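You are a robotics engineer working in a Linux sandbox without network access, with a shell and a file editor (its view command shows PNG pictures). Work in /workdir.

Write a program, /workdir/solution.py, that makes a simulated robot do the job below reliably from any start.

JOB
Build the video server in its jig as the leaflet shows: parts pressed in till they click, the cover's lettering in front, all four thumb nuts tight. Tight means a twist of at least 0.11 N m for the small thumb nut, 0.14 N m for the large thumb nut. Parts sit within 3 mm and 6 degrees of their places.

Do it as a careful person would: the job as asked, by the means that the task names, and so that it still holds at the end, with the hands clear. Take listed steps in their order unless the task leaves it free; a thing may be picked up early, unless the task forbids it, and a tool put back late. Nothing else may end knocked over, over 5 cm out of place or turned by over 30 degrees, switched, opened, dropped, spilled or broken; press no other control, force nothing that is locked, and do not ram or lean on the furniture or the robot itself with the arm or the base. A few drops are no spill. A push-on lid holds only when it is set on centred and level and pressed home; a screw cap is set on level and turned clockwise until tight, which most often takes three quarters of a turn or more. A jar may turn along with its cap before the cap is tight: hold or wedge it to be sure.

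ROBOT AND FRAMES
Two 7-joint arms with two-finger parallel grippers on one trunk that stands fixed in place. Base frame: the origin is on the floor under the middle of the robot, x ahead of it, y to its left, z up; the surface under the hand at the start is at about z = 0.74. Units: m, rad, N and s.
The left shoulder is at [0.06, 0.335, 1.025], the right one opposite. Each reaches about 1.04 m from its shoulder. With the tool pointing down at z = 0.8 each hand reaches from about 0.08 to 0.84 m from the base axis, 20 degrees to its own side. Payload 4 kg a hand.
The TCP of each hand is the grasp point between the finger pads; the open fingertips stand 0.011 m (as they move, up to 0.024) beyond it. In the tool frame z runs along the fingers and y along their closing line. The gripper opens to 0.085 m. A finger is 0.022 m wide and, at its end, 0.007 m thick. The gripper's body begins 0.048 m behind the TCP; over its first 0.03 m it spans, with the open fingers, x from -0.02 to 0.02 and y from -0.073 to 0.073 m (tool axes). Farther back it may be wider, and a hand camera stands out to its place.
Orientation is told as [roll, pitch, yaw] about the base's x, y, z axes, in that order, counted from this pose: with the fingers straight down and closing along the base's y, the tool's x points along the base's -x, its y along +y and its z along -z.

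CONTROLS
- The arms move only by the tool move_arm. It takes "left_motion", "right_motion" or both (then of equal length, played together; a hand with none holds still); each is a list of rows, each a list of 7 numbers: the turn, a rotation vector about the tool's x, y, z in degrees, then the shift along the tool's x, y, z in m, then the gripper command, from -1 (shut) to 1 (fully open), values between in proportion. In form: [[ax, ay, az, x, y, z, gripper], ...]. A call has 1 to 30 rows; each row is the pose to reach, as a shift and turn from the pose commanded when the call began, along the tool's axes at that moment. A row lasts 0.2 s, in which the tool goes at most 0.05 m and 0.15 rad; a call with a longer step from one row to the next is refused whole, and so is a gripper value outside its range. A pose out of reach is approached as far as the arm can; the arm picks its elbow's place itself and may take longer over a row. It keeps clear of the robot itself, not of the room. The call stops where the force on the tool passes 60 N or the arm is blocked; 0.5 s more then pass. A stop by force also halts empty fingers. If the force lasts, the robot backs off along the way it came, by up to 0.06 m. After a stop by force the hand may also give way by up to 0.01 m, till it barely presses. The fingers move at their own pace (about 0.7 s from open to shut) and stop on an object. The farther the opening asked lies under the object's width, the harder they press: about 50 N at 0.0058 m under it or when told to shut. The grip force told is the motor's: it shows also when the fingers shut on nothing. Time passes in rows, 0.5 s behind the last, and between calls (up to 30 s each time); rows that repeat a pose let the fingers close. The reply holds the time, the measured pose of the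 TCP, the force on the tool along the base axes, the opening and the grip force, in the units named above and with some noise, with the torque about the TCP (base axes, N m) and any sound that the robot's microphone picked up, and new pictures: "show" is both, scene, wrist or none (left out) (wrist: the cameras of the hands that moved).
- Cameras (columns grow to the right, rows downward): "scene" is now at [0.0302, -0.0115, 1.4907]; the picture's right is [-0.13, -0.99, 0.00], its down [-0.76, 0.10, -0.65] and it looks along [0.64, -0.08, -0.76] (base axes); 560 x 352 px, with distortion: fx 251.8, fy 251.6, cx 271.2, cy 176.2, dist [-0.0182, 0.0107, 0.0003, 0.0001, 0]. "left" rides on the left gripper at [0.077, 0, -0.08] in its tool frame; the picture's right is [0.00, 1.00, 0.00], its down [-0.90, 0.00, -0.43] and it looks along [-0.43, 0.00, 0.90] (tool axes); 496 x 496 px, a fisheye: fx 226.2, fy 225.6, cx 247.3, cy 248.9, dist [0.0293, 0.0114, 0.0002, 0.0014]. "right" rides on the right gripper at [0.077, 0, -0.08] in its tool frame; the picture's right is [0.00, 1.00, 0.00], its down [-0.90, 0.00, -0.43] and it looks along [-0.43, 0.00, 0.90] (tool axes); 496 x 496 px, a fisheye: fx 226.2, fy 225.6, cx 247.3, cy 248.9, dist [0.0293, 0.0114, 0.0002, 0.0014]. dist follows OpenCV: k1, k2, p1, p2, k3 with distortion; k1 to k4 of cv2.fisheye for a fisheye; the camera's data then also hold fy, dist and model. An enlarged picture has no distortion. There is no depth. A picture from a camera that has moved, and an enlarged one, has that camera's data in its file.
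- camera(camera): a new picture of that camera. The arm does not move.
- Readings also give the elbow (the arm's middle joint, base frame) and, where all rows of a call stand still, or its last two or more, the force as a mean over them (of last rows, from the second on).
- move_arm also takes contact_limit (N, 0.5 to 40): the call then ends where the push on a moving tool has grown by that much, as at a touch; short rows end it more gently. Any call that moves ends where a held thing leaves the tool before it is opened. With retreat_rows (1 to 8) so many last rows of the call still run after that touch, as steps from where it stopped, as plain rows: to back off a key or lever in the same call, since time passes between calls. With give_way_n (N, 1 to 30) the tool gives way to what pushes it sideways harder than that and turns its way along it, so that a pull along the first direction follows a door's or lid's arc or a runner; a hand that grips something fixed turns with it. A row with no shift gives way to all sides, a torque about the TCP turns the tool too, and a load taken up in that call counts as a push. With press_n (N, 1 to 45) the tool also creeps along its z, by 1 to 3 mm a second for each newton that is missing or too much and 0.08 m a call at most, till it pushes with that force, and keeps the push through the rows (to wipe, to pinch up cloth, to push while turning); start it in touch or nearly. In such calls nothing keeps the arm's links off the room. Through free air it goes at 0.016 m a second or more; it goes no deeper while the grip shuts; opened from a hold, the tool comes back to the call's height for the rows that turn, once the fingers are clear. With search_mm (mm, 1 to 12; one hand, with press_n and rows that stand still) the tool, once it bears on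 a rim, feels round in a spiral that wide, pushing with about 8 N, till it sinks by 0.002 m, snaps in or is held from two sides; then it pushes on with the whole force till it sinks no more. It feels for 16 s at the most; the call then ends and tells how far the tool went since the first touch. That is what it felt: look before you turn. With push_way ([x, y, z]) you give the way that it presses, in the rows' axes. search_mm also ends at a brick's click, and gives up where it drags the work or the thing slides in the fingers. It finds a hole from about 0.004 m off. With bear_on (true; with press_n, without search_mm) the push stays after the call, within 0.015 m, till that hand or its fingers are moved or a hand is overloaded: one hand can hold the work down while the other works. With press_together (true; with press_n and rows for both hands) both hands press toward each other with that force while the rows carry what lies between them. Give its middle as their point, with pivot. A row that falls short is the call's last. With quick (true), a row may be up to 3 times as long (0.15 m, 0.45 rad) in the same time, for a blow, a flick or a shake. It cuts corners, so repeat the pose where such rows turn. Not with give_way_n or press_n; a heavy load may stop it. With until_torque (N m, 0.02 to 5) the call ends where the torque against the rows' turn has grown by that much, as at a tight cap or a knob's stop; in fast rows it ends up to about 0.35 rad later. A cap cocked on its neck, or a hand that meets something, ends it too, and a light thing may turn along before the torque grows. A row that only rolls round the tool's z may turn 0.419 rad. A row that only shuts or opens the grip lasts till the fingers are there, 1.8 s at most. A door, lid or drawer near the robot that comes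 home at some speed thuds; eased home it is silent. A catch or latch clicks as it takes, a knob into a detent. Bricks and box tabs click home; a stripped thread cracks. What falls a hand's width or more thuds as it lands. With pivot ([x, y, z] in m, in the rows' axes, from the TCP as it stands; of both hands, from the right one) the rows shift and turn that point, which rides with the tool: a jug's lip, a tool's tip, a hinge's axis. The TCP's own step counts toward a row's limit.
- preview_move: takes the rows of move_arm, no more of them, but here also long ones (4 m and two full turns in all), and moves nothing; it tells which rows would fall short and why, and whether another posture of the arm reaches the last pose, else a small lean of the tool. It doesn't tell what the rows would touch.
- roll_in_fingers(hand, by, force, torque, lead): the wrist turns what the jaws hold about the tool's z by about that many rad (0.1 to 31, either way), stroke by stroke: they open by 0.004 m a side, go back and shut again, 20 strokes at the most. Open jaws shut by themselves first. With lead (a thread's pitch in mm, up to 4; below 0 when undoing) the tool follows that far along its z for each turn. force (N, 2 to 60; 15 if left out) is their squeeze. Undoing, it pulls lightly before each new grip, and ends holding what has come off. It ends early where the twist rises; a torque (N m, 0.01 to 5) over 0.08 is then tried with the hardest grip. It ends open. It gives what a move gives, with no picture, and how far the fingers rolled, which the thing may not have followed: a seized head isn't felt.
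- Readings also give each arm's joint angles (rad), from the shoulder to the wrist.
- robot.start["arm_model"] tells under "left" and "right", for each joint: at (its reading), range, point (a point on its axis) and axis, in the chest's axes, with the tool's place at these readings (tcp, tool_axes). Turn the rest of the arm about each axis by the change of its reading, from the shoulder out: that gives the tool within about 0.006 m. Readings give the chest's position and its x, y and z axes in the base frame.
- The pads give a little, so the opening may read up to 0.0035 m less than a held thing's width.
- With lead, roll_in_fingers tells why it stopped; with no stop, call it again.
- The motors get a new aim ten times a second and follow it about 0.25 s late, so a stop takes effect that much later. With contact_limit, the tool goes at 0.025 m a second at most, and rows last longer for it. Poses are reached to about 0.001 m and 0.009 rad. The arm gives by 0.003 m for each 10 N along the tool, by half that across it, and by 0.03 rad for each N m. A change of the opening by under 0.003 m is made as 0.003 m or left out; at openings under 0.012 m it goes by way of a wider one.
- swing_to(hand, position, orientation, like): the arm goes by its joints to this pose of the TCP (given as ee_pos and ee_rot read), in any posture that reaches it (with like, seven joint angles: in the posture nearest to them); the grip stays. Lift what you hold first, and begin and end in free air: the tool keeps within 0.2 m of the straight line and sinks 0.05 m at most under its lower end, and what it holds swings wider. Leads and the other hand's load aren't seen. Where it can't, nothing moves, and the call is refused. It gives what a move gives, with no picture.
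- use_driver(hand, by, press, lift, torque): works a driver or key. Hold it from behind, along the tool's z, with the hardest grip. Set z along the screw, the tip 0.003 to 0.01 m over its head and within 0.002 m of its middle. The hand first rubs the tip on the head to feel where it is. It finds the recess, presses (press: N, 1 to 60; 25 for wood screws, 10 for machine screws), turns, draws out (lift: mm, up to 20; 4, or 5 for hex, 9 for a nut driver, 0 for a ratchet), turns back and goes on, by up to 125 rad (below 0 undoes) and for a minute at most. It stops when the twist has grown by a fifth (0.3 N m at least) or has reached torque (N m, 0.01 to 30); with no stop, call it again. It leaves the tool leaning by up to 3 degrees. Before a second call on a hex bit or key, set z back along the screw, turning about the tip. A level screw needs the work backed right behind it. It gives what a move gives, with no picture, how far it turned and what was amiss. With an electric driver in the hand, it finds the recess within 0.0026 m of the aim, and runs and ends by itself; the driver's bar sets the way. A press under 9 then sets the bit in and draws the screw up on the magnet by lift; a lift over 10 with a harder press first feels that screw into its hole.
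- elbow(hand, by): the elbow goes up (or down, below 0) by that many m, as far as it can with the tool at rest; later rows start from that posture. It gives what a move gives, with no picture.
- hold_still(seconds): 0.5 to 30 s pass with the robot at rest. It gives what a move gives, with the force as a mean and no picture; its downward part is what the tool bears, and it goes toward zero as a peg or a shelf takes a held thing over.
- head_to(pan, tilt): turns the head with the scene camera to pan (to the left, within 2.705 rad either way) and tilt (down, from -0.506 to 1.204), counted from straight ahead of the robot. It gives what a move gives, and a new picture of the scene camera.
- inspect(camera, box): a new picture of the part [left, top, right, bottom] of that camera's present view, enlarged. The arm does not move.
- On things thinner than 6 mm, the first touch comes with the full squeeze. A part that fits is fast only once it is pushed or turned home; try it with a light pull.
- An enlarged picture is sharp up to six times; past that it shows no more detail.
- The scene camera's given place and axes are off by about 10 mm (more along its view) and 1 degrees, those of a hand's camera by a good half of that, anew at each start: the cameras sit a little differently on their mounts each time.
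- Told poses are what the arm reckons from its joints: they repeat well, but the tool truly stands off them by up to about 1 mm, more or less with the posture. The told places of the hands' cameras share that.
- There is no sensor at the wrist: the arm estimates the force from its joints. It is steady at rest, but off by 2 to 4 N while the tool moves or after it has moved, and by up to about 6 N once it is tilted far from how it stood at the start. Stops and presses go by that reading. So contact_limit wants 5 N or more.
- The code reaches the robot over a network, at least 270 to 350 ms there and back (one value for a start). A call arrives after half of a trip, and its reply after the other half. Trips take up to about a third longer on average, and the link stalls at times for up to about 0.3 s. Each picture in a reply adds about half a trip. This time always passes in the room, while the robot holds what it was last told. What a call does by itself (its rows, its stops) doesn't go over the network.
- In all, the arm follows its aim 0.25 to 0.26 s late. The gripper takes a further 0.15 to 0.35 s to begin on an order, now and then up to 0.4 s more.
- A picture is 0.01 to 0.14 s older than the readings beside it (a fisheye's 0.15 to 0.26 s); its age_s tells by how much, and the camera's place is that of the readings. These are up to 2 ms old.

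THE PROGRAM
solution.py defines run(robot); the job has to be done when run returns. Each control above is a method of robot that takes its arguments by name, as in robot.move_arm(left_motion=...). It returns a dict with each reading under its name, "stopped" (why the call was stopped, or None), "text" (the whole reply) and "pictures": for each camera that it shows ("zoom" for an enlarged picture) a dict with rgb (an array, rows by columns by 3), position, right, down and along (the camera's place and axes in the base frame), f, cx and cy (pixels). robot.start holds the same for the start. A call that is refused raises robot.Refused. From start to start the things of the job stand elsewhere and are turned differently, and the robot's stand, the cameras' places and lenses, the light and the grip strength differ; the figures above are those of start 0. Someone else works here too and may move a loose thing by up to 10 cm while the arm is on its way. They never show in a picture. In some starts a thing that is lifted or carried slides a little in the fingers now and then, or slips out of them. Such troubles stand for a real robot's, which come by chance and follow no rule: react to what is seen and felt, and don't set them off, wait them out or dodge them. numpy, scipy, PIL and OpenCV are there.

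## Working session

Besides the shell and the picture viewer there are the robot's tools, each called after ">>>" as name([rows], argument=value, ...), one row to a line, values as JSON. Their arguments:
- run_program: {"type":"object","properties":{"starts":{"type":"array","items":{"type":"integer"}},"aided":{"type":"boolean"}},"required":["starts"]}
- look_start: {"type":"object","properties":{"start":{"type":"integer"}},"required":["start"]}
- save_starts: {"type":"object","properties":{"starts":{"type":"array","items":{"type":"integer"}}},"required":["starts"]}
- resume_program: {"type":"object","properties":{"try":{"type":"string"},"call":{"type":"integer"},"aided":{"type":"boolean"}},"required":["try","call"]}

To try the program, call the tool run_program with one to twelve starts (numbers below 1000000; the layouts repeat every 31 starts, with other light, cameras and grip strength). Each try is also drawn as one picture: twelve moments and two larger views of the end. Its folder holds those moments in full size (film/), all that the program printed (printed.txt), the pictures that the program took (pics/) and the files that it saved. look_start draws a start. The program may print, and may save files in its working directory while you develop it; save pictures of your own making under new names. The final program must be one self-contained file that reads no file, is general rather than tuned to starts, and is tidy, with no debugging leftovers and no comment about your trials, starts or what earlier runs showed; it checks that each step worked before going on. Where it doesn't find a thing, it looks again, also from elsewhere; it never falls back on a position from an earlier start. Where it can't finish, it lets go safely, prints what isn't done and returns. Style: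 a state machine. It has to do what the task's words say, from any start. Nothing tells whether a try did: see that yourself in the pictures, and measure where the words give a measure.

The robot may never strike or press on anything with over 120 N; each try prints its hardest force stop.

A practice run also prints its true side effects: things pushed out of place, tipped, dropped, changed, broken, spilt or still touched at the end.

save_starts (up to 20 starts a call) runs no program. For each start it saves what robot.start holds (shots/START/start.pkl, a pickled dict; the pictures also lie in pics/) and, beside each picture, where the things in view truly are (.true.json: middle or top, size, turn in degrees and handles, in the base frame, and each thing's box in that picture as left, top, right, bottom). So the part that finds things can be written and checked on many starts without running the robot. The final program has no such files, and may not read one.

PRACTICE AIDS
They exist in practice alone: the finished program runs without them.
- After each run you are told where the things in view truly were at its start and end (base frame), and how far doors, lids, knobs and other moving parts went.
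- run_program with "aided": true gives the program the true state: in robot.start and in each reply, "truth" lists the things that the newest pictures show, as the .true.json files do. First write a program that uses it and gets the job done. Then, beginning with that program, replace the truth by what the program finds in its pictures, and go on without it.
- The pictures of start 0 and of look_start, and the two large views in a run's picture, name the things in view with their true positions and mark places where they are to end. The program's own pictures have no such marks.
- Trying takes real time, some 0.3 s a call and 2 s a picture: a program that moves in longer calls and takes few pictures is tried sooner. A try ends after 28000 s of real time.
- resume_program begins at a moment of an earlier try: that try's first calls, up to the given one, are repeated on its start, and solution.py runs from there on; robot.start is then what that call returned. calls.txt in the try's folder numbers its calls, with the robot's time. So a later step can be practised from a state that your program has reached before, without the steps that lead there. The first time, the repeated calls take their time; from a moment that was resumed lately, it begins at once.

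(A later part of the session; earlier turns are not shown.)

```bash
cd /workdir && cat src/k_kin.py src/l_plan.py src/m_hand.py src/n_setup.py; ls runs | tail -8
```

```text
# ---------------------------------------------------------------- reach

class Kinematics:
    """An arm as shoulder, elbow and wrist: enough to tell what it reaches. Takes one pose or a stack of them."""

    SWIVELS = np.radians([20, 35, 50, 65])[:, None]

    def __init__(self, start, name):
        model = start['arm_model'][name]
        chest = pose(start['chest position'], np.array(start['chest axes']).T)
        points = apply(chest, model['point'])
        axes = np.array(model['axis']) @ chest[:3, :3].T
        tool = chest @ pose(model['tcp'], np.array(model['tool_axes']).T)
        self.side = 1.0 if name == 'left' else -1.0
        self.shoulder = points[1]
        self.upper = np.linalg.norm(points[3] - points[1])
        self.fore = np.linalg.norm(points[5] - points[3])
        self.hand = np.linalg.norm(tool[:3, 3] - points[5])
        self.bend_limit = model['range'][5][1]
        self.roll_limit = model['range'][6][1]
        self.roll_sense = np.sign(axes[6] @ tool[:3, 2])
        self.roll_zero = 0.0
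        self.roll_zero = model['at'][6] - self._wrist(tool, unit(points[5] - points[3])[None])[1][0]

    def _wrist(self, T, forearms):
        x, y, z = np.moveaxis(forearms @ T[..., :3, :3], -1, 0)
        return np.arctan2(np.hypot(x, y), z), wrap(self.roll_zero - self.roll_sense * np.arctan2(-x, y))

    def joints(self, T):
        """Spare reach, and the last two joints for a few places of the elbow."""
        span = (T[..., :3, 3] - self.hand * T[..., :3, 2] - self.shoulder)[..., None, :]
        length = np.linalg.norm(span, axis=-1, keepdims=True)
        spare = self.upper + self.fore - length[..., 0, 0]
        length = np.minimum(length, self.upper + self.fore - 1e-4)
        along = unit(span)
        upward = unit(UP - along * along[..., 2:])
        outward = self.side * np.cross(upward, along)
        ahead = (self.upper ** 2 - self.fore ** 2 + length ** 2) / (2 * length)
        radius = np.sqrt(np.maximum(self.upper ** 2 - ahead ** 2, 0.0))
        elbows = ahead * along + radius * (np.cos(self.SWIVELS) * upward + np.sin(self.SWIVELS) * outward)
        return (spare, *self._wrist(T, unit(length * along - elbows)))

    def margin(self, T):
        """Above 0 where the pose is in reach, 1 where it is reached with ease."""
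        spare, bend, roll = self.joints(T)
        wrist = np.minimum.reduce([(self.bend_limit - 0.08 - bend) / 0.3, (bend - 0.3) / 0.3,
                                   (self.roll_limit - 0.12 - np.abs(roll)) / 0.4])
        return np.minimum.reduce([(spare - 0.008) / 0.03, (0.47 - spare) / 0.05, np.sort(wrist)[..., -2],
                                  np.ones_like(spare)])

    def roll(self, T):
        return self.joints(T)[2][1]

    def within_reach(self, T):
        """The pose, leaning away from the shoulder as far as the arm needs to get there."""
        axis = unit(np.cross(T[:3, 3] - self.shoulder, UP))
        for _ in range(40):
            if self.joints(T)[0] > 0.01:
                break
            T = nudged(T, np.r_[0, 0, 0, 0.015 * axis])
        return T


# ---------------------------------------------------------------- choosing grasps

PAD_HALF_WIDTH = 11 * MM
SPARE_SPOTS = [(x, y) for x in (-190, -140, -30, 10, 70, 120) for y in range(-300, 301, 50)]


class Grasps:
    """The ways to hold one kind of part: poses of the tool in the part's frame, with their widths and costs."""

    def __init__(self, kind):
        turned = kind.alike(np.eye(4))[:max(1, kind.turns // 2)]
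        found = [(T @ tool @ side, width, cost) for axis, block in kind.grips
                 for tool, width, cost in self._on(kind, axis, block.centre[0], block.half[0])
                 for T in (turned if axis < 2 else turned[:1]) for side in (spin(0), spin(math.pi))]
        self.tools, self.widths, self.costs = (np.array(column) for column in zip(*found))

    @staticmethod
    def _on(kind, axis, centre, half):
        """The cost grows as the patch under the pads gets smaller, shallower, or farther from their middle or the part's."""
        closing, width = np.eye(3)[axis], 2 * half[axis]
        others = [k for k in range(3) if k != axis]
        face = np.zeros((900, 3))
        face[:, others] = pixel_grid(-half[others], half[others], 30)
        jaws = gripper(width + 6 * MM)
        for angle in np.radians(np.arange(0, 360, 7.5)):
            z = turn(closing * angle) @ np.eye(3)[others[1]]
            x = np.cross(closing, z)
            along, across = face @ z, face @ x
            step = max(4 * MM, across.max() / 5)
            count = min(4, int(across.max() / step + 0.5))
            for slide in np.arange(-count, count + 1) * step:
                under = np.abs(across - slide) < PAD_HALF_WIDTH
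                for bite in np.array([2.3, 3.5, 5, 7, 9, 13, 20]) * MM:
                    depth = along[under].min() + bite
                    patch = face[under & (along < depth)]
                    tool = pose(centre + slide * x + (depth - tip_depth(width)) * z, np.c_[x, closing, z])
                    spread, aside = np.linalg.norm(patch.std(0)), (patch.mean(0) @ x - slide) / PAD_HALF_WIDTH
                    lever = np.linalg.norm((centre + patch.mean(0) - kind.middle)[:2])
                    if bite < np.ptp(along) + 4 * MM and jaws.at(tool).clearance(kind.solid, 2 * MM) > MM:
                        yield tool, width, 2 * MM / spread + 3 * MM / bite + aside ** 2 + lever / 0.04 + (half.min() < MM)


class Move:
    """One part's way from where it lies to a target, in one hand."""

    def __init__(self, hand, tool, width, target):
        self.hand, self.tool, self.width, self.target = hand, tool, width, target
        self.in_hand, self.share, self.setbacks = inverse(tool), 0.0, 0


class Target:
    """A pose for a part, in the server or set aside, and from how high above it the part comes straight down."""

    def __init__(self, T, rise, aside=False, cost=0.0, coaxial=False):
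        self.pose, self.rise, self.aside, self.cost, self.coaxial = T, rise, aside, cost, coaxial


def strain(hand, tools, rise, easy_tilt):
    """The cost of reaching each of these poses and the one above it."""
    tilt = np.arccos(np.clip(-tools[:, 2, 2], -1, 1))
    cost = np.full(len(tools), np.inf)
    usable = tilt < 1.35 * easy_tilt
    above = tools[usable].copy()
    above[:, 2, 3] += rise
    margin = np.minimum(hand.kinematics.margin(tools[usable]), hand.kinematics.margin(above))
    cost[usable] = np.where(margin > 0, 0.5 * (1 - margin) ** 2 + (tilt[usable] / easy_tilt) ** 2, np.inf)
    return cost


def hidden_share(eye, points, scene):
    return (scene.cast(eye, unit(points - eye))[0] < np.linalg.norm(points - eye, axis=1) - 0.015).mean()


def flips(T):
    """How many quarter turns a part at this pose is from standing upright."""
    return round(math.acos(np.clip(T[2, 2], -1, 1)) / (math.pi / 2))


def places_aside(kind, source, kit, scene):
    """Three lists of targets on free ground near by: nearer to upright, on another side, and lying as before."""
    spots = []
    for x, y in SPARE_SPOTS:
        place = apply(kit, np.array([x, y, 0]) * MM)
        ground = ground_under(scene, place, kind.radius + 15 * MM)[:, 2]
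        if np.ptp(ground) < MM and abs(ground[0] - place[2]) < 10 * MM:
            spots.append((np.linalg.norm(place - source[:3, 3]), np.r_[place[:2], ground[0]]))
    lists = [], [], []
    for up in np.r_[kind.rests, -kind.rests[kind.rests[:, 2] == 0]]:
        lies = [laid(kind, up, yaw) for yaw in np.arange(12) * math.pi / 6]
        gain, topples = flips(source) - flips(lies[0]), up[2] and kind.size.min() < 5 * MM
        if gain >= 0 and not topples:
            lists[0 if gain else 1 + int(up @ source[2, :3] > 0.7)].extend(
                Target(pose(place) @ T, 25 * MM, True, distance)
                for distance, place in sorted(spots, key=lambda spot: spot[0])[:3] for T in lies)
    return lists


def free_turn(hand, nut, kind, scene):
    """A long clockwise stroke on a nut at this pose, with a deep bite if there is room: first pose and angle."""
    width, step = 2 * kind.grips[0][1].half[0, 1], 0.05
    jaws = gripper(width) + gripper(width + 7 * MM)
    for bite in (7.5 * MM, 3.9 * MM):
        above = pose(nut[:3, 3] + UP * (kind.size[2] - bite + tip_depth(width)), TOOL_DOWN)
        tools = np.array([above @ spin(angle) for angle in np.arange(0, 4 * math.pi, step)])
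        (length, last), run = (0, 0), 0
        for index, margin in enumerate(hand.kinematics.margin(tools)):
            run = run + 1 if margin > 0.3 and jaws.at(tools[index]).clearance(scene, 3 * MM) > 0.3 * MM else 0
            length, last = max((length, last), (run, index))
        angle = min(4.9, (length - 5) * step)
        if angle > 1.5:
            break
    return tools[last] @ spin(-((length - 1) * step + angle) / 2), angle


def thumb_pose(hand, part, scene):
    """Where the shut fingertips bear on the middle of a part, their seam across its length; or None."""
    middle = part.centre()
    top = np.r_[middle[:2], ground_under(part.solid(), middle, 2 * MM)[:, 2].max() + tip_depth(0)]
    length = part.pose[:3, part.kind.size[:2].argmax()]
    tools = np.array([pose(top, tool_rotation(yaw)) for yaw in np.arange(24) * math.pi / 12])
    rooms = np.array([gripper(0.0).at(shifted(tool, -4 * MM * UP)).clearance(scene, 8 * MM) for tool in tools])
    costs = (strain(hand, tools, 0.02, 1.0) + np.abs(tools[:, :3, 0] @ length) + 3 * MM / np.maximum(rooms, 1e-6)
             + 0.05 * np.abs(hand.kinematics.joints(tools)[2][:, 1] - hand.reading('joint angles')[6]))
    return tools[costs.argmin()] if costs.min() < 5 else None


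def plan_move(hands, grasps, source, targets, scene, limit, failures=()):
    """The cheapest Move under the limit that is in reach and clear of the scene at both ends, or None.

    It costs more to pick in a way that has failed before."""
    options, picks = [], source @ grasps.tools
    for hand in hands:
        picking = grasps.costs + strain(hand, picks, 12 * MM, 0.8)
        for failed_hand, failed_pick in failures:
            picking += 0.5 * (failed_hand is hand) * ((picks[:, :3, :3] * failed_pick[:3, :3]).sum((1, 2)) > 2.7)
        usable = np.nonzero(picking < np.inf)[0]
        tools = grasps.tools[usable]
        for target in targets:
            placing = strain(hand, target.pose @ tools, target.rise, 0.95 if target.aside else 0.45)
            costs = picking[usable] + placing + target.cost
            if target.coaxial:
                costs[(tools[:, 2, 2] > -0.9999) | (np.abs(tools[:, :2, 3]).max(1) > 0.1 * MM)] = np.inf
            options += [(cost, index, hand, target) for cost, index in zip(costs, usable) if cost < np.inf]

    def tightness(tool, width, play, most_lift):
        """At a cost, the fingertips may graze the ground, or let a part go a little above it."""
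        jaws = gripper(width) + gripper(width + 2 * play)
        for lift in np.arange(0, most_lift + MM, 2 * MM):
            room = jaws.at(shifted(tool, lift * UP)).clearance(scene, 8 * MM)
            if room > 1.2 * MM:
                return 1.2 * MM / room + lift / (2.5 * MM)
            if room + most_lift - lift < 1.2 * MM:
                break
        return np.inf

    best, least, at_source = None, limit, {}
    for cost, index, hand, target in sorted(options, key=lambda option: option[0]):
        if cost + 0.3 >= least:
            break
        tool, width = grasps.tools[index], grasps.widths[index]
        if index not in at_source:
            at_source[index] = tightness(picks[index], width, 4 * MM, 2 * MM)
            if at_source[index] < np.inf:
                eye = apply(picks[index], hand.mount[:3, 3]) + 0.025 * UP
                at_source[index] += 0.6 * hidden_share(eye, source[None, :3, 3] + 0.01 * UP, scene)
        if cost + at_source[index] < least:
            cost += at_source[index] + tightness(target.pose @ tool, width, 3 * MM, 6 * MM * target.aside)
            if cost < least:
                best, least = Move(hand, tool, width, target), cost
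    note('cost', least)
    return best


# ---------------------------------------------------------------- a hand and its camera

FULL_OPENING = 0.085
SIGHT = np.array([-math.sin(0.27), 0.0, math.cos(0.27)])


class Trouble(Exception):
    """A step did not work out; the state machine decides where to go on."""


class Hand:
    def __init__(self, robot, name):
        self.robot, self.name = robot, name
        self.kinematics = Kinematics(robot.start, name)
        self.reply = robot.start
        self.lens = robot.start['pictures'][name]
        self.bias, self.cast = np.zeros(3), np.ones(3)
        self.told_mount = inverse(self.pose) @ camera_pose(self.lens)
        self.mount, self.aim = self.told_mount, self.pose
        self.asked, self.posture = FULL_OPENING, self.reading('joint angles')
        self.load, self.clicks = None, 0
        side = self.kinematics.side
        self.rest = pose(self.kinematics.shoulder + [0.3, 0.025 * side, 0.005], tool_rotation(1.2 * side))

    def reading(self, name):
        return self.reply[f'{self.name}_{name}']

    @property
    def pose(self):
        rotation = Rotation.from_euler('xyz', self.reading('ee_rot')).as_matrix()
        return pose(self.reading('ee_pos') + self.bias, rotation @ TOOL_DOWN)

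    @property
    def opening(self):
        return self.reading('width')

    @property
    def force(self):
        return np.array(self.reply.get(self.name + '_mean force', self.reading('wrist_force')))

    def body(self):
        """The hand and what it holds, in the tool's frame."""
        return gripper(self.opening) if self.load is None else gripper(self.opening) + self.load

    def send(self, poses, openings=None, **options):
        """One call of move_arm through these poses. Its rows count from the aim, which is kept track of here."""
        home, openings = inverse(self.aim), openings or [self.asked] * len(poses)
        rows = [np.r_[np.degrees(turn_of(home @ T)), (home @ T)[:3, 3], np.clip(2 * opening / FULL_OPENING - 1, -1, 1)]
                for T, opening in zip(poses, openings)]
        self.asked = openings[-1]
        self.call(self.robot.move_arm, **{self.name + '_motion': np.round(rows, 6).tolist()}, **options)
        if not self.reply['stopped'] and 'press_n' not in options and gap(self.pose, poses[-1])[0] < 0.9 * MM:
            self.aim = nudged(poses[-1], 0.35 * offset(self.pose, poses[-1]))

    def call(self, control, **arguments):
        self.reply = control(**arguments)
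        self.aim = self.pose
        self.clicks += any(sound in str(self.reply.get('heard')) for sound in ('snap', 'click'))

    def path(self, goals, step=0.04, swing=0.11):
        """Poses along straight lines through the goals, turning the way that the last joint has room for."""
        poses, start, roll = [], self.aim, self.reading('joint angles')[6]
        for goal in goals:
            (yaw0, lean0), (yaw1, lean1) = yaw_and_lean(start), yaw_and_lean(goal)
            yaw, shift = wrap(yaw1 - yaw0), goal[:3, 3] - start[:3, 3]
            if gap(start, goal)[1] > 0.2:
                wanted = self.kinematics.roll_sense * (roll - self.kinematics.roll(goal))
                yaw += 2 * math.pi * round((wanted - yaw) / (2 * math.pi))
            count = max(1, math.ceil(np.linalg.norm(shift) / step),
                        math.ceil(math.hypot(yaw, np.linalg.norm(lean1 - lean0)) / swing))
            poses += [pose(start[:3, 3] + s * shift, tool_rotation(yaw0 + s * yaw, lean0 + s * (lean1 - lean0)))
                      for s in np.arange(1, count + 1) / count]
            start, roll = goal, self.kinematics.roll(goal)
        return poses

    def follow(self, path, **options):
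        """Returns False if the tool was stopped or fell short."""
        while path:
            count = math.ceil(len(path) / math.ceil(len(path) / 30))
            self.send(path[:count], **options)
            distance, angle = gap(self.pose, path[count - 1])
            if self.reply['stopped'] or distance > 0.005 or angle > 0.025:
                return False
            path = path[count:]
        return True

    def move(self, goal, step=0.04, **options):
        return self.follow(self.path([goal], step), **options)

    def rise(self, height, step=5 * MM):
        return self.move(self.kinematics.within_reach(shifted(self.pose, height * UP)), step)

    def route(self, goal, scene, levels):
        """A path to the goal that keeps clear of the scene, over the first of these levels that will do; or None."""
        start, body = self.aim, self.body()
        ends = [(T, min(0.015, body.at(T).clearance(scene))) for T in (start, goal)]

        def over(T, level, inward):
            hanging = T[2, 3] - body.at(T).corners()[:, 2].min()
            toward = unit((self.kinematics.shoulder - T[:3, 3]) * [1, 1, 0])
            return shifted(T, inward * toward + UP * max(0.0, level + hanging - T[2, 3]))

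        def clear(T):
            needed = min(room + 0.15 * np.linalg.norm((T - end)[:2, 3]) for end, room in ends)
            return body.at(T).clearance(scene, 0.016) > min(0.012, needed - 0.3 * abs(needed) - 0.3 * MM)

        ways = [[over(start, level, inward), over(goal, level, inward), goal]
                for level in levels for inward in (0.0, 0.06, 0.12)]
        if gap(start, goal)[0] < 0.05:
            ways.insert(0, [goal])
        for way in ways:
            path = [self.kinematics.within_reach(T) for T in self.path(way, 0.01, 0.03)]
            if all(clear(T) for T in path):
                return thinned(start, path)
        return None

    def settle(self, goal):
        """A short move, made again while the tool stands off its goal, as it does after a touch."""
        for _ in range(3):
            self.move(goal, 0.01)
            if gap(self.pose, goal)[0] < 0.7 * MM:
                break

    def swing(self, goal, like):
        """Goes to the goal by the joints, in the posture nearest to like."""
        orientation = Rotation.from_matrix(goal[:3, :3] @ TOOL_DOWN).as_euler('xyz')
        self.call(self.robot.swing_to, hand=self.name, position=(goal[:3, 3] - self.bias).tolist(),
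                  orientation=orientation.tolist(), like=list(like))

    def unwind(self):
        """Rises and swings back to rest, into the posture for which the reach is reckoned."""
        self.rise(max(0.0, (self.rest - self.pose)[2, 3]), 0.04)
        self.swing(self.rest, self.posture)

    def push(self, force, rows=5, **options):
        """Presses straight down. The aim leans toward the shoulder, since the arm gives the other way under load."""
        way = unit(0.2 * unit((self.kinematics.shoulder - self.aim[:3, 3]) * [1, 1, 0]) - UP)
        self.send([self.aim] * rows, press_n=force, push_way=(way @ self.aim[:3, :3]).tolist(), **options)

    def ease_off(self):
        """A press leaves the commanded pose deep in the work. This brings it back to where the tool stands."""
        try:
            self.swing(self.pose, self.reading('joint angles'))
        except self.robot.Refused:
            self.push(3, 12)

    def click_in(self, forces):
        """Presses harder and harder till something clicks or slides, then eases off. Returns whether it clicked."""
        clicks, start = self.clicks, self.pose
        for force in forces:
            self.push(force)
            note('pressed', self, force, offset(self.pose, start))
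            if self.clicks > clicks or (start - self.pose)[2, 3] > 7 * MM:
                break
        self.ease_off()
        note('pressed', self, 0, offset(self.pose, start))
        return self.clicks > clicks

    def stroke(self, start, angle, tight, wide):
        """Shuts the fingers at the start, rolls by the angle, opens them and rolls back."""
        rolls = [start @ spin(a) for a in np.linspace(0, angle, math.ceil(abs(angle) / 0.41) + 1)]
        self.send(rolls + rolls[::-1], [tight] * len(rolls) + [wide] * len(rolls))

    def set_opening(self, opening):
        self.send([self.aim], [opening])

    def vantage(self, points, distance, slant, scene, earlier=()):
        """The best pose from which to look at these points, from another side than the earlier views; or None."""
        centre, body = points.mean(0), self.body()
        leans = [np.zeros(3)] + [size * np.array([math.cos(a), math.sin(a), 0])
                                 for size in (0.25, 0.5) for a in np.arange(8) * math.pi / 4]
        turns = [tool_rotation(yaw, lean) for yaw in np.arange(12) * math.pi / 6 for lean in leans]
        tools = np.array([pose(centre - R @ (self.mount[:3, 3] + distance * SIGHT), R) for R in turns])
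        sights, margins = tools[:, :3, :3] @ SIGHT, self.kinematics.margin(tools)
        costs = ((np.arccos(-sights[:, 2]) - slant) / 0.2) ** 2 + (1 - margins) - 3 * tools[:, 2, 2]
        costs += 0.2 * np.abs(self.kinematics.joints(tools)[2][:, 1] - self.reading('joint angles')[6])
        for view in earlier:
            costs += 3 * np.exp(-np.square(sights - unit(centre - view.pose[:3, 3])).sum(1) / 0.3)
        best, least = None, np.inf
        for index in np.argsort(costs):
            if costs[index] < least and margins[index] > 0.1 and body.at(tools[index]).clearance(scene) > 0.02:
                cost = costs[index] + 6 * hidden_share(apply(tools[index], self.mount[:3, 3]), points, scene)
                if cost < least:
                    best, least = tools[index], cost
        return best

    def look(self, points, border=0.1):
        """An enlarged picture of the part of the camera's view in which these points lie."""
        self.call(self.robot.hold_still, seconds=0.5)
        local = apply(inverse(self.pose @ self.mount), points)
        radius = np.hypot(local[:, 0], local[:, 1]) + 1e-9
        angle = np.minimum(np.arctan2(radius, local[:, 2]), 0.95)
        angle = angle * np.polyval([*self.lens['dist'][::-1], 1.0], angle ** 2)
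        pixels = self.lens['f'] * local[:, :2] * (angle / radius)[:, None] + [self.lens['cx'], self.lens['cy']]
        middle = (pixels.min(0) + pixels.max(0)) / 2
        size = self.lens['rgb'].shape[0]
        half = int(np.clip(np.ptp(pixels, axis=0).max() * (0.5 + border), 42, 0.36 * size))
        u, v = np.clip(middle, half + 0.08 * size, 0.92 * size - half).astype(int).tolist()
        data = self.robot.inspect(camera=self.name, box=[u - half, v - half, u + half, v + half])['pictures']['zoom']
        tool = pose(self.pose[:3, 3], (camera_pose(data) @ inverse(self.told_mount))[:3, :3])
        return View(data, tool @ self.mount, tool, gripper(self.opening).at(tool), self.cast)


def thinned(start, path):
    """As few poses of a dense path as make rows of an allowed length and keep its corners."""
    kept, anchor = [], start
    for T, following in zip(path, path[1:]):
        distance, angle = gap(following, anchor)
        aside = np.linalg.norm(np.cross((T - anchor)[:3, 3], unit((following - anchor)[:3, 3])))
        if distance > 0.045 or angle > 0.135 or aside > MM:
            kept.append(T)
            anchor = T
    return kept + path[-1:]


# ---------------------------------------------------------------- finding the kit and tuning the cameras

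TABLE_LEVEL = 0.74


def find_kit(picture):
    """Roughly where the chassis stands, from the blue mat in a picture of the scene camera; or None."""
    view, cell = View(picture, camera_pose(picture)), 4 * MM
    mat_size = 2 * MAT.half[0]
    xs, ys = np.arange(0.15, 1.2, cell), np.arange(-0.9, 0.9, cell)
    ground = np.stack(np.meshgrid(xs, ys, [TABLE_LEVEL + mat_size[2]]), -1)[:, :, 0]
    pixels = view.project(ground)
    tones, seen = tone(sample(view.smooth(0.5), pixels)), view.holds(pixels)
    tones -= np.median(tones[seen], 0)
    blue = seen & (np.abs(tones - [-0.1, -0.42, -0.01]) < [0.6, 0.2, 0.06]).all(-1)
    blue = cv2.morphologyEx(np.uint8(blue), cv2.MORPH_OPEN, np.ones((3, 3), np.uint8))
    _, labels = cv2.connectedComponents(cv2.dilate(blue, np.ones((9, 9), np.uint8)))
    if not blue.any():
        return None
    points = ground[(labels == np.bincount(labels[blue > 0]).argmax()) & (blue > 0)]
    centre, size, angle = cv2.minAreaRect(np.float32(points[:, :2]))
    if np.abs(np.sort(size) - mat_size[:2]).max() > 0.05:
        return None
    yaw = wrap(2 * math.radians(angle + 90 * (size[0] > size[1]))) / 2
    return pose([*centre, ground[0, 0, 2]]) @ spin(yaw) @ pose(-MAT.centre[0] * [1, 1, 0])


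def tuning_poses(hand, kit):
    """Six poses from which the hand's camera sees the chassis, turned and leaning differently."""
    side, outward = hand.kinematics.side, unit((kit[:3, 3] - hand.kinematics.shoulder) * [1, 1, 0])
    for yaw, lean in ((1.57, 0.4), (0, 0.4), (0, 0), (1.57, 0), (3.14, 0), (-1.57, 0)):
        rotation = tool_rotation(math.atan2(outward[1], outward[0]) + side * (yaw + 0.3), np.cross(outward, UP) * lean)
        yield pose(kit[:3, 3] - rotation @ (hand.mount[:3, 3] + (0.25 + 0.1 * lean) * SIGHT), rotation)


def tune(views, told_mount, kit, level=None):
    """Where the camera truly sits on its hand, where the chassis stands, and the share of its edges met."""
    mount = told_mount
    for span in (0.04, 0.008, 0.003):
        sights, shares = [], []
        for view in views:
            view.pose = view.told = view.tool @ mount
            ground = (MAT + TABLE).at(kit)
            T = snap([Evidence(view, ground + view.hand)], CHASSIS.solid, kit, span, 1.6 * span,
                     3 * MM if span > 0.01 else 2 * MM)[1]
            share, T = fit([view], CHASSIS.solid, T, ground, min(0.008, 0.6 * span),
                           (0.005, 0.005, 0.03, 0.02, 0.02, 0.03))
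            sights.append((view.tool, inverse(view.told) @ T))
            shares.append(share)

        def misfits(x, start=kit):
            camera, T = told_mount @ nudged(np.eye(4), x[:6]), nudged(start, x[6:])
            rows = [offset(inverse(tool @ camera) @ T, seen) / [3e-4, 3e-4, 6e-4, 0.003, 0.003, 0.002]
                    for tool, seen in sights]
            touched = 0.0 if level is None else (T[2, 3] - level) / 1e-4
            return np.concatenate(rows + [x[:6] / [0.008, 0.008, 0.008, 0.012, 0.012, 0.012], T[2, :2] / 0.002,
                                          [touched]])

        x = least_squares(misfits, np.zeros(12), loss='soft_l1', f_scale=2, x_scale=1e-3).x
        mount, kit = told_mount @ nudged(np.eye(4), x[:6]), nudged(kit, x[6:])
    return mount, kit, float(np.median(shares))
025_start0
025_start19
026_start0
027_start0
028_start1
028_start19
028_start8
029_start2
```

>>> resume_program(try="029_start2", call=692, aided=true)

```text
start 2: the program ran to its end; ended at 5104 s after 1683 calls; force stops 0; side effects: none; picture: runs/030_start2/film.png
truly, at the start (base frame, m): main board middle [0.73, -0.04, 0.766], turned -90.0 degrees; server cover middle [0.74, 0.165, 0.804], turned -90.0 degrees; small thumb nut middle [0.582, 0.101, 0.753], turned -93.0 degrees; small thumb nut middle [0.58, 0.13, 0.753], turned -90.0 degrees; heat sink middle [0.715, -0.16, 0.76], turned -90.0 degrees; memory module middle [0.635, 0.11, 0.763], turned -90.0 degrees; network card middle [0.573, 0.171, 0.753], turned -67.0 degrees; power block middle [0.633, 0.231, 0.758], turned -145.0 degrees; cooling fan middle [0.613, -0.413, 0.753], turned 2.0 degrees; disk cage middle [0.73, -0.25, 0.763], turned -90.0 degrees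; small disk middle [0.735, -0.33, 0.783], turned -90.0 degrees; small disk middle [0.735, -0.39, 0.783], turned -90.0 degrees; large thumb nut middle [0.614, -0.227, 0.754], turned -26.0 degrees; large thumb nut middle [0.619, -0.271, 0.754], turned -175.0 degrees; server chassis middle [0.58, -0.07, 0.797], turned -90.0 degrees; server kit board middle [0.655, -0.07, 0.749], turned -90.0 degrees
truly, at the end (base frame, m): main board middle [0.579, -0.036, 0.766], turned -90.0 degrees; server cover middle [0.74, 0.165, 0.804], turned -90.0 degrees; small thumb nut middle [0.548, 0.0, 0.765], turned 122.0 degrees; small thumb nut middle [0.612, -0.076, 0.765], turned 49.0 degrees; heat sink middle [0.575, -0.036, 0.774], turned 90.0 degrees; memory module middle [0.537, -0.05, 0.775], turned -90.0 degrees; network card middle [0.571, -0.079, 0.78], turned 90.0 degrees; power block middle [0.587, 0.005, 0.773], turned -90.0 degrees; cooling fan middle [0.575, -0.036, 0.787], turned -90.0 degrees; disk cage middle [0.58, -0.132, 0.767], turned -90.0 degrees; small disk middle [0.391, -0.172, 0.79], turned -90.0 degrees; small disk middle [0.735, -0.39, 0.783], turned -90.0 degrees; large thumb nut middle [0.614, -0.227, 0.754], turned -26.0 degrees; large thumb nut middle [0.619, -0.271, 0.754], turned -175.0 degrees
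Trouble: the memory module is nowhere to be seen
Trouble: the memory module is not where it was
Trouble: the memory module does not seem to be in its place
Trouble: the heat sink is not where it was
Trouble: the heat sink is nowhere to be seen
solution.py:962: RuntimeWarning: divide by zero encountered in scalar divide
  yield tool, width, 2 * MM / spread + 3 * MM / bite + aside ** 2 + lever / 0.04 + (half.min() < MM)
Trouble: the disk cage has moved
Trouble: the small disk is not where it was
Trouble: the small disk is not where it was
Trouble: the small disk is not where it was
Trouble: there is no way to hold the small disk
Trouble: there is no way to hold the small disk
Trouble: there is no way to hold the small disk
Trouble: there is no way to hold the small disk
Trouble: there is no way to hold the small disk
Trouble: there is no way to hold the small disk
Trouble: there is no way to hold the small disk
Trouble: there is no way to hold the small disk
Trouble: there is no way to hold the small disk
Trouble: there is no way to hold the small disk
Trouble: there is no way to hold the server cover
Trouble: there is no way to hold the server cover
Trouble: there is no way to hold the server cover
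Trouble: there is no way to hold the server cover
Trouble: there is no way to hold the server cover
Trouble: there is no way to hold the server cover
Trouble: there is no way to hold the server cover
Trouble: the large thumb nut is not where it was
Trouble: there is no way to hold the large thumb nut
Trouble: there is no way to hold the large thumb nut
Trouble: there is no way to hold the large thumb nut
Trouble: there is no way to hold the large thumb nut
Trouble: there is no way to hold the large thumb nut
Trouble: there is no way to hold the large thumb nut
Trouble: there is no way to hold the large thumb nut
Trouble: the large thumb nut is not where it was
Trouble: there is no way to hold the large thumb nut
Trouble: there is no way to hold the large thumb nut
Trouble: the large thumb nut is not where it was
The server is built.
seated 14 calls 2375 pics 461 cpu 630
```

```bash
cd /workdir && cat dev/lg; W=230 dev/lg 030_start2 'FORCED|LANDED|TROUBLE|GAVE|# plan|# recognise' 200 | grep -v "nowhere\|# cost" | cut -c1-220 | head -150
```

```text
#!/bin/bash
# lg run from-regex [count]
sed -n "/$2/,\$p" /workdir/runs/$1/log.txt | grep '^\[' | grep -v '== \(choose\|plan\|align\|check\|insert\|grip\)' | cut -c1-${W:-260} | head -${3:-40}
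```

```bash
cd /workdir && grep -E 'FORCED|LANDED|TROUBLE|GAVE|# plan|# recognise' runs/030_start2/log.txt | cut -c1-200 | awk '!/recognise/ || /0\.[0-9]+\// {print}' | head -170
```

```text
[693 0s] # plan network card right tool [-0.    0.   41.01] z [ 0.  0. -1.] y [0. 1. 0.] w 10.0  [-8.  -8.  11.6] tilts [0, 0]
[722 1611s] # recognise memory module 0.85/0.64 0.85/0.64 0.85/0.64 err [-0.01 -0.56 -0.4 ] tilt 0/0
[722 1611s] # plan memory module left tool [-0.    0.   33.27] z [ 0.  0. -1.] y [0. 1. 0.] w 68.0  [-42.   21.   11.6] tilts [0, 0]
[730 1635s] # FORCED DROP memory module row 23 of 34 at [-116.26  126.95   51.14]
[738 1647s] # LANDED memory module [-128.06  113.36    7.25] tilt 0 yaw 52.0
[744 1656s] # recognise memory module 0.43/0.50 -0.18/0.14 -0.19/0.23 err [11.86 14.97 -0.71] tilt 0/0
[750 1665s] # recognise memory module 0.12/0.26 -0.22/0.04 -0.33/0.06 err [-18.02 -22.34   0.23] tilt 0/0
[756 1677s] # recognise memory module 0.29/0.40 0.15/0.20 0.12/0.00 err [160.78 -45.76  10.32] tilt 0/0
[817 1784s] # recognise memory module 0.12/0.00 -0.01/0.00 -0.01/0.00 err [ 146.28 -110.09   19.3 ] tilt 0/0
[830 1809s] # recognise memory module 0.16/0.12 0.10/0.01 0.09/0.00 err [179.17 464.91  -0.11] tilt 0/0
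[843 1830s] # recognise memory module 0.01/0.18 -0.22/0.00 -0.28/0.00 err [ 262.82 -440.76    7.93] tilt 0/0
[855 1849s] # recognise memory module 0.12/0.11 0.01/0.06 -0.00/0.00 err [ 320.52 -438.88   14.55] tilt 0/0
[855 1849s] !! TROUBLE the memory module is nowhere to be seen
[865 1866s] # recognise memory module 0.20/0.32 -0.21/0.10 -0.29/0.11 err [18.99 25.09 -0.63] tilt 0/0
[871 1874s] # recognise memory module 0.39/0.42 -0.16/0.08 -0.17/0.21 err [ 8.59 11.81 -0.16] tilt 0/0
[877 1884s] # recognise memory module 0.12/0.00 0.12/0.00 0.07/0.09 err [-36.31 -24.63  -0.25] tilt 0/0
[898 1924s] # recognise memory module -0.10/0.03 -0.22/0.01 -0.27/0.00 err [  20.88 -149.37   -0.62] tilt 0/0
[938 1992s] # recognise memory module 0.03/0.00 0.00/0.00 -0.01/0.00 err [154.64 -82.79  19.2 ] tilt 17/0
[951 2018s] # recognise memory module 0.22/0.24 0.16/0.23 0.09/0.00 err [181.82 506.03 -13.55] tilt 90/0
[964 2038s] # recognise memory module 0.60/0.91 0.54/0.81 -0.19/0.00 err [ 284.98 -434.9    -2.21] tilt 104/0
[970 2049s] # recognise memory module 0.27/0.42 0.06/0.25 0.03/0.22 err [ 324.56 -421.46   11.4 ] tilt 10/0
[970 2049s] !! TROUBLE the memory module is not where it was
[998 2094s] # recognise server cover 0.96/0.72 0.93/0.73 0.88/0.72 err [ 0.17  0.05 -2.32] tilt 1/0
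[998 2094s] # recognise small disk 1.07/0.71 0.82/0.65 0.73/0.61 err [-0.18 -0.26 -0.2 ] tilt 0/0
[998 2094s] # recognise small disk 0.95/0.75 0.95/0.75 0.90/0.75 err [-0.37  0.12  0.03] tilt 0/0
[998 2094s] # recognise heat sink 0.84/0.77 0.83/0.62 0.72/0.62 err [-7.72 -3.59 -0.67] tilt 84/0
[998 2094s] # recognise large thumb nut 1.12/0.80 1.11/0.80 0.78/0.59 err [-0.06 -0.03 -0.18] tilt 0/0
[1005 2136s] # recognise memory module 0.34/0.46 0.31/0.61 0.19/0.50 err [ 293.05 -383.91    5.7 ] tilt 0/0
[1011 2146s] # recognise memory module 0.56/0.82 0.55/0.82 0.23/0.44 err [ 295.28 -435.6    -6.1 ] tilt 90/0
[1017 2154s] # recognise memory module 0.46/0.43 0.41/0.38 0.40/0.42 err [ 255.39 -429.88    7.53] tilt 0/0
[1041 2194s] # recognise memory module 0.01/0.00 -0.01/0.00 -0.01/0.00 err [157.4  -90.74  19.96] tilt 18/0
[1053 2217s] # recognise memory module 0.76/0.79 0.12/0.00 0.12/0.00 err [-20.44  -1.72 -13.71] tilt 90/0
[1061 2237s] # recognise memory module 0.66/0.62 0.12/0.00 0.06/0.00 err [-0.46 -0.57 -0.4 ] tilt 0/0
[1061 2237s] # plan memory module right tool [ 0.    0.   37.91] z [ 0. -0. -1.] y [-1. -0.  0.] w 3.0  [-42.   21.   11.6] tilts [0, 0]
[1070 2257s] # FORCED DROP memory module row 5 of 7 at [-53.25  33.02  52.04]
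[1078 2267s] # LANDED memory module [-61.83  30.26   8.29] tilt 62 yaw 90.0
[1093 2295s] # recognise memory module 0.87/0.82 0.85/0.84 0.77/0.77 err [ 4.09 -0.07  1.38] tilt 112/62
[1099 2309s] # recognise memory module 0.86/0.73 0.81/0.73 0.75/0.64 err [ 0.03  0.12 -0.95] tilt 62/62
[1099 2309s] # plan memory module right tool [17.22  0.   11.33] z [-0.97  0.   -0.26] y [0. 1. 0.] w 68.0 aside [-132.56   36.97   -6.46] tilts [13, 15]
[1118 2376s] # recognise memory module 0.92/0.68 0.92/0.68 0.72/0.61 err [ 0.19 -0.88  0.55] tilt 90/90
[1118 2376s] # plan memory module right tool [15.77  0.   34.32] z [-0.5   0.   -0.87] y [ 0. -1. -0.] w 68.0  [-42.   21.   11.6] tilts [60, 30]
[1142 2465s] !! TROUBLE the memory module does not seem to be in its place
[1151 2482s] # recognise memory module 0.85/0.78 0.72/0.73 0.66/0.62 err [ 1.34 -0.88 -2.03] tilt 104/119
[1151 2482s] # plan memory module right tool [16.29  0.   24.96] z [-0.99  0.    0.13] y [0. 1. 0.] w 68.0 aside [-147.47   13.     -6.47] tilts [7, 8]
[1171 2540s] # recognise memory module 0.98/0.76 0.97/0.76 0.72/0.64 err [-0.19 -0.28  0.15] tilt 90/90
[1171 2540s] # plan memory module right tool [15.77  0.   26.32] z [-0.5   0.   -0.87] y [ 0. -1. -0.] w 68.0  [-42.   21.   11.6] tilts [60, 30]
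[1210 2645s] # recognise heat sink 1.16/0.85 0.74/0.61 0.40/0.29 err [ 0.32 -0.51  0.41] tilt 0/0
[1210 2645s] # plan heat sink right tool [-16.     0.    33.02] z [ 0.  0. -1.] y [0. 1. 0.] w 40.0  [-4.  35.  13.5] tilts [0, 0]
[1217 2663s] # FORCED DROP heat sink row 1 of 8 at [133.97 -89.16  82.61]
[1225 2677s] # LANDED heat sink [111.43 -79.71  12.35] tilt 0 yaw -96.0
[1231 2685s] # recognise heat sink 1.15/0.82 0.84/0.63 0.76/0.57 err [-0.44 -0.61  0.86] tilt 0/0
[1237 2699s] # recognise heat sink 1.13/0.80 1.13/0.80 0.71/0.57 err [-0.27 -0.93  0.47] tilt 0/0
[1237 2699s] # plan heat sink right tool [-16.     0.    33.02] z [ 0.  0. -1.] y [0. 1. 0.] w 40.0  [-4.  35.  13.5] tilts [0, 0]
[1245 2722s] # FORCED DROP heat sink row 6 of 8 at [-4.01 35.02 82.5 ]
[1253 2735s] # LANDED heat sink [-6.3  35.57 27.29] tilt 0 yaw -90.0
[1268 2763s] # recognise heat sink 0.22/0.22 -0.00/0.00 -0.05/0.00 err [ 67.4  155.69   1.73] tilt 90/0
[1274 2782s] # recognise heat sink 0.12/0.00 0.11/0.00 0.11/0.00 err [ 68.11 124.36 -14.76] tilt 0/0
[1281 2799s] # recognise heat sink 0.48/0.49 0.14/0.02 0.12/0.00 err [25.85 -3.48  8.06] tilt 103/0
[1287 2818s] # recognise heat sink 0.28/0.01 0.27/0.02 0.25/0.04 err [-107.48  -27.99  -22.77] tilt 0/0
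[1293 2831s] # recognise heat sink 0.62/0.63 0.55/0.43 0.50/0.38 err [11.78 58.86 30.42] tilt 90/0
[1299 2844s] # recognise heat sink 0.59/0.54 0.56/0.56 0.30/0.33 err [  4.51 -37.31   2.46] tilt 6/0
[1299 2844s] !! TROUBLE the heat sink is not where it was
[1310 2869s] # recognise heat sink 0.32/0.31 0.27/0.14 0.25/0.14 err [ 99.73 201.26  77.3 ] tilt 90/0
[1316 2883s] # recognise heat sink 0.14/0.03 0.12/0.00 0.03/0.01 err [151.72  85.68  69.44] tilt 0/0
[1323 2904s] # recognise heat sink 0.32/0.22 0.12/0.00 0.07/0.00 err [ 70.68 118.87  -5.78] tilt 0/0
[1330 2922s] # recognise heat sink 0.14/0.20 0.06/0.09 0.04/0.08 err [ 78.83 137.96  74.99] tilt 88/0
[1336 2937s] # recognise heat sink 0.37/0.01 0.37/0.01 0.32/0.04 err [-110.4   -52.9   -22.73] tilt 0/0
[1342 2951s] # recognise heat sink 0.12/0.16 0.10/0.18 0.08/0.10 err [ 76.48 113.89  -7.22] tilt 90/0
[1349 2970s] # recognise heat sink 0.33/0.33 0.12/0.00 0.11/0.00 err [158.7   26.57  -7.33] tilt 90/0
[1356 2985s] # recognise heat sink 0.43/0.44 0.23/0.24 0.12/0.00 err [ 48.67 146.68 -14.63] tilt 175/0
[1363 2998s] # recognise heat sink 0.24/0.11 0.20/0.01 0.18/0.03 err [-94.1  -36.91 -14.69] tilt 90/0
[1369 3009s] # recognise heat sink 0.15/0.15 0.14/0.17 0.10/0.18 err [ 143.   -197.14   15.01] tilt 0/0
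[1376 3022s] # recognise heat sink 0.37/0.00 0.34/0.00 0.28/0.00 err [-177.11  135.25  -22.73] tilt 0/0
[1382 3036s] # recognise heat sink 0.13/0.01 0.13/0.01 0.06/0.00 err [-101.62  306.83  -22.66] tilt 0/0
[1388 3047s] # recognise heat sink 0.57/0.58 0.44/0.46 0.43/0.43 err [147.4  297.9   76.58] tilt 90/0
[1395 3062s] # recognise heat sink 0.11/0.00 0.11/0.00 -0.00/0.00 err [-117.27 -269.34  -22.88] tilt 0/0
[1401 3071s] # recognise heat sink 0.33/0.39 0.14/0.16 0.09/0.09 err [ 252.   -267.56  -13.9 ] tilt 179/0
[1407 3087s] # recognise heat sink 0.22/0.00 0.22/0.00 0.18/0.00 err [-151.38 -199.54  -22.84] tilt 0/0
[1413 3101s] # recognise heat sink 0.12/0.00 0.12/0.00 0.00/0.00 err [  92.09 -387.36   55.76] tilt 0/0
[1419 3116s] # recognise heat sink 0.46/0.35 0.30/0.29 0.22/0.22 err [ 194.84 -355.37   55.78] tilt 0/0
[1419 3116s] !! TROUBLE the heat sink is nowhere to be seen
[1447 3163s] # recognise server cover 0.91/0.69 0.90/0.68 0.83/0.66 err [ 0.09 -0.15 -2.31] tilt 0/0
[1447 3163s] # recognise small disk 0.95/0.76 0.95/0.75 0.90/0.76 err [-0.3   0.16  0.31] tilt 1/0
[1447 3163s] # recognise large thumb nut 1.30/0.88 1.28/0.86 0.96/0.66 err [ 0.47 -0.54 -0.44] tilt 0/0
[1447 3163s] # recognise large thumb nut 1.22/0.83 1.21/0.84 0.87/0.62 err [-0.04 -0.22  0.1 ] tilt 0/0
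[1453 3202s] # recognise heat sink 0.58/0.59 0.55/0.61 0.54/0.55 err [-0.73  1.45 10.35] tilt 90/0
[1460 3224s] # recognise heat sink 0.82/0.82 0.81/0.82 0.77/0.72 err [ 0.34 -0.2  -4.38] tilt 180/0
[1460 3224s] # plan heat sink right tool [ -7.56   0.   -20.76] z [0.71 0.   0.71] y [0. 1. 0.] w 40.0 aside [-146.19   60.87   12.03] tilts [45, 45]
[1480 3267s] # recognise heat sink 0.81/0.51 0.58/0.35 0.53/0.24 err [-0.38 -1.01 -0.11] tilt 90/90
[1480 3267s] # plan heat sink right tool [ 0.   13.26 29.06] z [ 0.   -0.71 -0.71] y [-1. -0.  0.] w 40.0 aside [-140.     50.     -8.01] tilts [45, 45]
[1500 3315s] # recognise heat sink 1.16/0.80 1.16/0.80 0.53/0.33 err [ 0.14 -0.47  0.25] tilt 0/0
[1500 3315s] # plan heat sink right tool [16.    0.   33.02] z [ 0.  0. -1.] y [0. 1. 0.] w 40.0  [-4.  35.  13.5] tilts [0, 0]
[1529 3377s] # plan cooling fan right tool [-0.    0.   27.18] z [ 0.  0. -1.] y [ 0. -1.  0.] w 40.0  [-4.  35.  33.5] tilts [0, 0]
[1537 3396s] # FORCED DROP cooling fan row 8 of 18 at [ -40.51 -177.22  105.24]
[1545 3406s] # LANDED cooling fan [ -44.61 -151.63    5.36] tilt 0 yaw 54.0
[1551 3414s] # recognise cooling fan 1.26/0.88 1.12/0.88 0.64/0.36 err [ 0.35 -0.12 -0.46] tilt 0/0
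[1557 3426s] # plan cooling fan right tool [-0.    0.   27.18] z [ 0.  0. -1.] y [ 0. -1.  0.] w 40.0  [-4.  35.  33.5] tilts [0, 0]
[1565 3443s] # FORCED DROP cooling fan row 6 of 11 at [-67.14 -35.32 105.1 ]
[1573 3453s] # LANDED cooling fan [-127.09   -1.35   -2.71] tilt 180 yaw 39.0
[1579 3461s] # recognise cooling fan 1.15/0.78 1.05/0.61 0.12/0.00 err [ 0.44 -0.56 -0.2 ] tilt 180/180
[1585 3473s] # recognise cooling fan 1.12/0.80 1.12/0.80 0.96/0.56 err [ 0.31 -0.81  0.03] tilt 180/180
[1585 3473s] # plan cooling fan right tool [ -7.8    0.   -16.52] z [0.5  0.   0.87] y [-0. -1.  0.] w 40.0 aside [-137.5    -4.36   11.99] tilts [30, 60]
[1606 3526s] # recognise cooling fan 0.95/0.86 0.95/0.86 0.95/0.85 err [-0.04 -0.8   0.01] tilt 90/90
[1606 3526s] # plan cooling fan left tool [-7.8   0.   26.52] z [ 0.5   0.   -0.87] y [0. 1. 0.] w 40.0  [-4.  35.  33.5] tilts [60, 30]
[1636 3592s] # plan disk cage right tool [23.6   0.   31.32] z [-0.13  0.   -0.99] y [0. 1. 0.] w 52.0  [  0.  -63.    3.6] tilts [8, 7]
[1644 3611s] # FORCED DROP disk cage row 7 of 11 at [ -0.01 -62.95 145.04]
[1652 3622s] # LANDED disk cage [ -6.68 -60.76  22.33] tilt 3 yaw -90.0
[1673 3655s] # plan disk cage right tool [23.1  0.  -4.2] z [-0.5   0.    0.87] y [0. 1. 0.] w 52.0 aside [-182.59  -63.02   45.49] tilts [26, 60]
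[1692 3696s] # plan disk cage right tool [26.6   0.   40.26] z [-0.5   0.   -0.87] y [0. 1. 0.] w 52.0  [  0.  -63.    3.6] tilts [60, 30]
[1695 3705s] !! TROUBLE the disk cage has moved
[1706 3726s] # recognise disk cage 0.94/0.66 0.94/0.66 0.88/0.60 err [ 0.49 -0.29  0.05] tilt 90/90
[1706 3726s] # plan disk cage right tool [26.6   0.   40.26] z [-0.5   0.   -0.87] y [0. 1. 0.] w 52.0  [ -0.  -63.    3.6] tilts [60, 30]
[1715 3755s] # FORCED DROP disk cage row 7 of 22 at [-136.18  -54.83  166.29]
[1723 3768s] # LANDED disk cage [-95.79  43.25  24.28] tilt 103 yaw -4.0
[1738 3791s] # recognise disk cage 0.99/0.77 0.98/0.77 0.93/0.77 err [-0.47 -0.49 -0.08] tilt 102/103
[1744 3804s] # recognise disk cage 0.98/0.76 0.94/0.70 0.94/0.76 err [-0.24 -0.71 -0.76] tilt 103/103
[1744 3804s] # plan disk cage right tool [-5.78 32.95 15.  ] z [ 0.5  -0.87  0.  ] y [-0. -0. -1.] w 30.0 aside [-176.99   57.47   45.48] tilts [29, 60]
[1765 3843s] # recognise disk cage 0.99/0.75 0.98/0.75 0.98/0.74 err [ 0.13 -1.08 -0.4 ] tilt 90/90
[1765 3843s] # plan disk cage left tool [-26.6    0.    40.26] z [ 0.5   0.   -0.87] y [ 0. -1.  0.] w 52.0  [ -0.  -63.    3.6] tilts [60, 30]
[1794 3904s] # plan small disk right tool [-29.     0.    73.06] z [ 0.  0. -1.] y [ 0. -1.  0.] w 15.0  [  0.  -78.    7.7] tilts [0, 1]
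[1802 3928s] # FORCED DROP small disk row 31 of 32 at [ -0.   -77.98  88.74]
[1810 3939s] # LANDED small disk [  4.87 -75.98  56.33] tilt 17 yaw 90.0
[1825 3959s] # recognise small disk 0.73/0.70 0.71/0.42 0.53/0.49 err [ -5.51  -3.34 -13.56] tilt 90/17
[1831 3972s] # recognise small disk 1.09/0.72 0.67/0.44 0.55/0.61 err [-0.09 -0.88 -0.44] tilt 17/17
[1831 3972s] # plan small disk right tool [26.28  0.   74.24] z [-0.13  0.   -0.99] y [0. 1. 0.] w 15.0  [  0.  -78.    7.7] tilts [10, 8]
[1838 3991s] # FORCED DROP small disk row 2 of 29 at [  2.36 -72.3  146.99]
[1846 4003s] # LANDED small disk [140.81 -86.76  50.35] tilt 90 yaw 92.0
[1852 4012s] # recognise small disk 0.46/0.38 0.28/0.27 0.12/0.16 err [ 33.48   3.29 -15.19] tilt 0/90
[1858 4025s] # recognise small disk 0.57/0.45 0.37/0.35 0.32/0.00 err [-205.74  121.01   -0.71] tilt 9/90
[1864 4037s] # recognise small disk 0.88/0.84 0.85/0.77 0.82/0.78 err [-255.38  -40.33  -48.06] tilt 86/90
[1870 4052s] # recognise small disk 0.29/0.13 0.29/0.13 0.27/0.12 err [-260.3    -4.22  -51.49] tilt 90/90
[1870 4052s] !! TROUBLE the small disk is not where it was
[1879 4070s] # recognise small disk 0.66/0.62 0.54/0.60 0.45/0.46 err [-117.85   79.77   -7.1 ] tilt 3/90
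[1885 4083s] # recognise small disk 0.43/0.33 0.39/0.34 0.31/0.26 err [-196.31    8.54   27.65] tilt 7/90
[1885 4083s] !! TROUBLE the small disk is not where it was
[1894 4101s] # recognise small disk 0.49/0.44 0.43/0.32 0.33/0.33 err [ 32.8  -22.22  -1.09] tilt 90/90
[1900 4118s] # recognise small disk 0.41/0.30 0.34/0.03 0.29/0.22 err [-208.17  122.41   -2.96] tilt 12/90
[1906 4130s] # recognise small disk 0.82/0.74 0.82/0.74 0.82/0.74 err [ 0.6  -0.16 -0.51] tilt 90/90
[1912 4141s] # recognise small disk 0.70/0.66 0.70/0.66 0.65/0.61 err [ 0.82 -0.06 -0.04] tilt 90/90
[1912 4141s] # plan small disk right tool [52.56  0.   28.23] z [-1.  0. -0.] y [0. 1. 0.] w 15.0 aside [-154.93 -100.04   41.99] tilts [0, 0]
[1932 4185s] # recognise small disk 0.60/0.26 0.52/0.65 0.42/0.07 err [ 48.75  72.85 -42.62] tilt 90/90
[1932 4185s] !! TROUBLE the small disk is not where it was
[1960 4231s] # recognise server cover 0.93/0.74 0.91/0.71 0.87/0.70 err [ 0.87 -0.38 -2.97] tilt 0/0
[1960 4231s] # recognise small disk 0.82/0.63 0.82/0.68 0.81/0.62 err [-0.47 -0.    0.27] tilt 1/0
[1960 4231s] # recognise large thumb nut 1.27/0.85 1.25/0.84 0.96/0.67 err [ 0.33 -0.41 -0.7 ] tilt 0/0
[1960 4231s] # recognise large thumb nut 1.21/0.82 1.19/0.81 0.82/0.56 err [-0.09 -0.16 -0.11] tilt 0/0
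[1967 4270s] # recognise small disk 0.76/0.80 0.11/0.00 0.07/0.00 err [-14.16   6.25  18.32] tilt 92/0
[1973 4283s] # recognise small disk 0.91/0.86 0.59/0.59 0.36/0.60 err [-0.12  0.17 -0.35] tilt 0/0
[1973 4283s] # plan small disk NONE
[1973 4283s] !! TROUBLE there is no way to hold the small disk
[1982 4309s] # recognise small disk 0.85/0.80 0.58/0.46 0.34/0.24 err [ 0.29 -0.39 -0.14] tilt 0/0
[1982 4309s] # plan small disk NONE
[1982 4309s] !! TROUBLE there is no way to hold the small disk
[1991 4339s] # recognise small disk 0.89/0.83 0.34/0.35 0.17/0.18 err [-0.19 -0.43  0.04] tilt 0/0
[1991 4339s] # plan small disk NONE
[1991 4339s] !! TROUBLE there is no way to hold the small disk
[1994 4357s] # GAVE UP small disk
[2000 4368s] # recognise small disk 1.20/0.86 0.49/0.36 0.45/0.25 err [ 0.23 -0.47  0.02] tilt 0/0
[2000 4368s] # plan small disk NONE
[2000 4368s] !! TROUBLE there is no way to hold the small disk
[2009 4386s] # recognise small disk 1.13/0.75 0.45/0.26 0.39/0.37 err [ 0.22 -0.75  0.03] tilt 0/0
[2009 4386s] # plan small disk NONE
[2009 4386s] !! TROUBLE there is no way to hold the small disk
[2018 4404s] # recognise small disk 1.13/0.75 0.49/0.37 0.38/0.38 err [-0.14 -0.27 -0.14] tilt 0/0
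[2018 4404s] # plan small disk NONE
[2018 4404s] !! TROUBLE there is no way to hold the small disk
[2027 4423s] # recognise small disk 1.12/0.75 0.43/0.25 0.40/0.39 err [-0.03 -0.4  -0.01] tilt 0/0
[2027 4423s] # plan small disk NONE
[2027 4423s] !! TROUBLE there is no way to hold the small disk
[2057 4475s] # recognise server cover 0.97/0.73 0.85/0.73 0.84/0.72 err [ 0.03  0.1  -1.99] tilt 1/0
```

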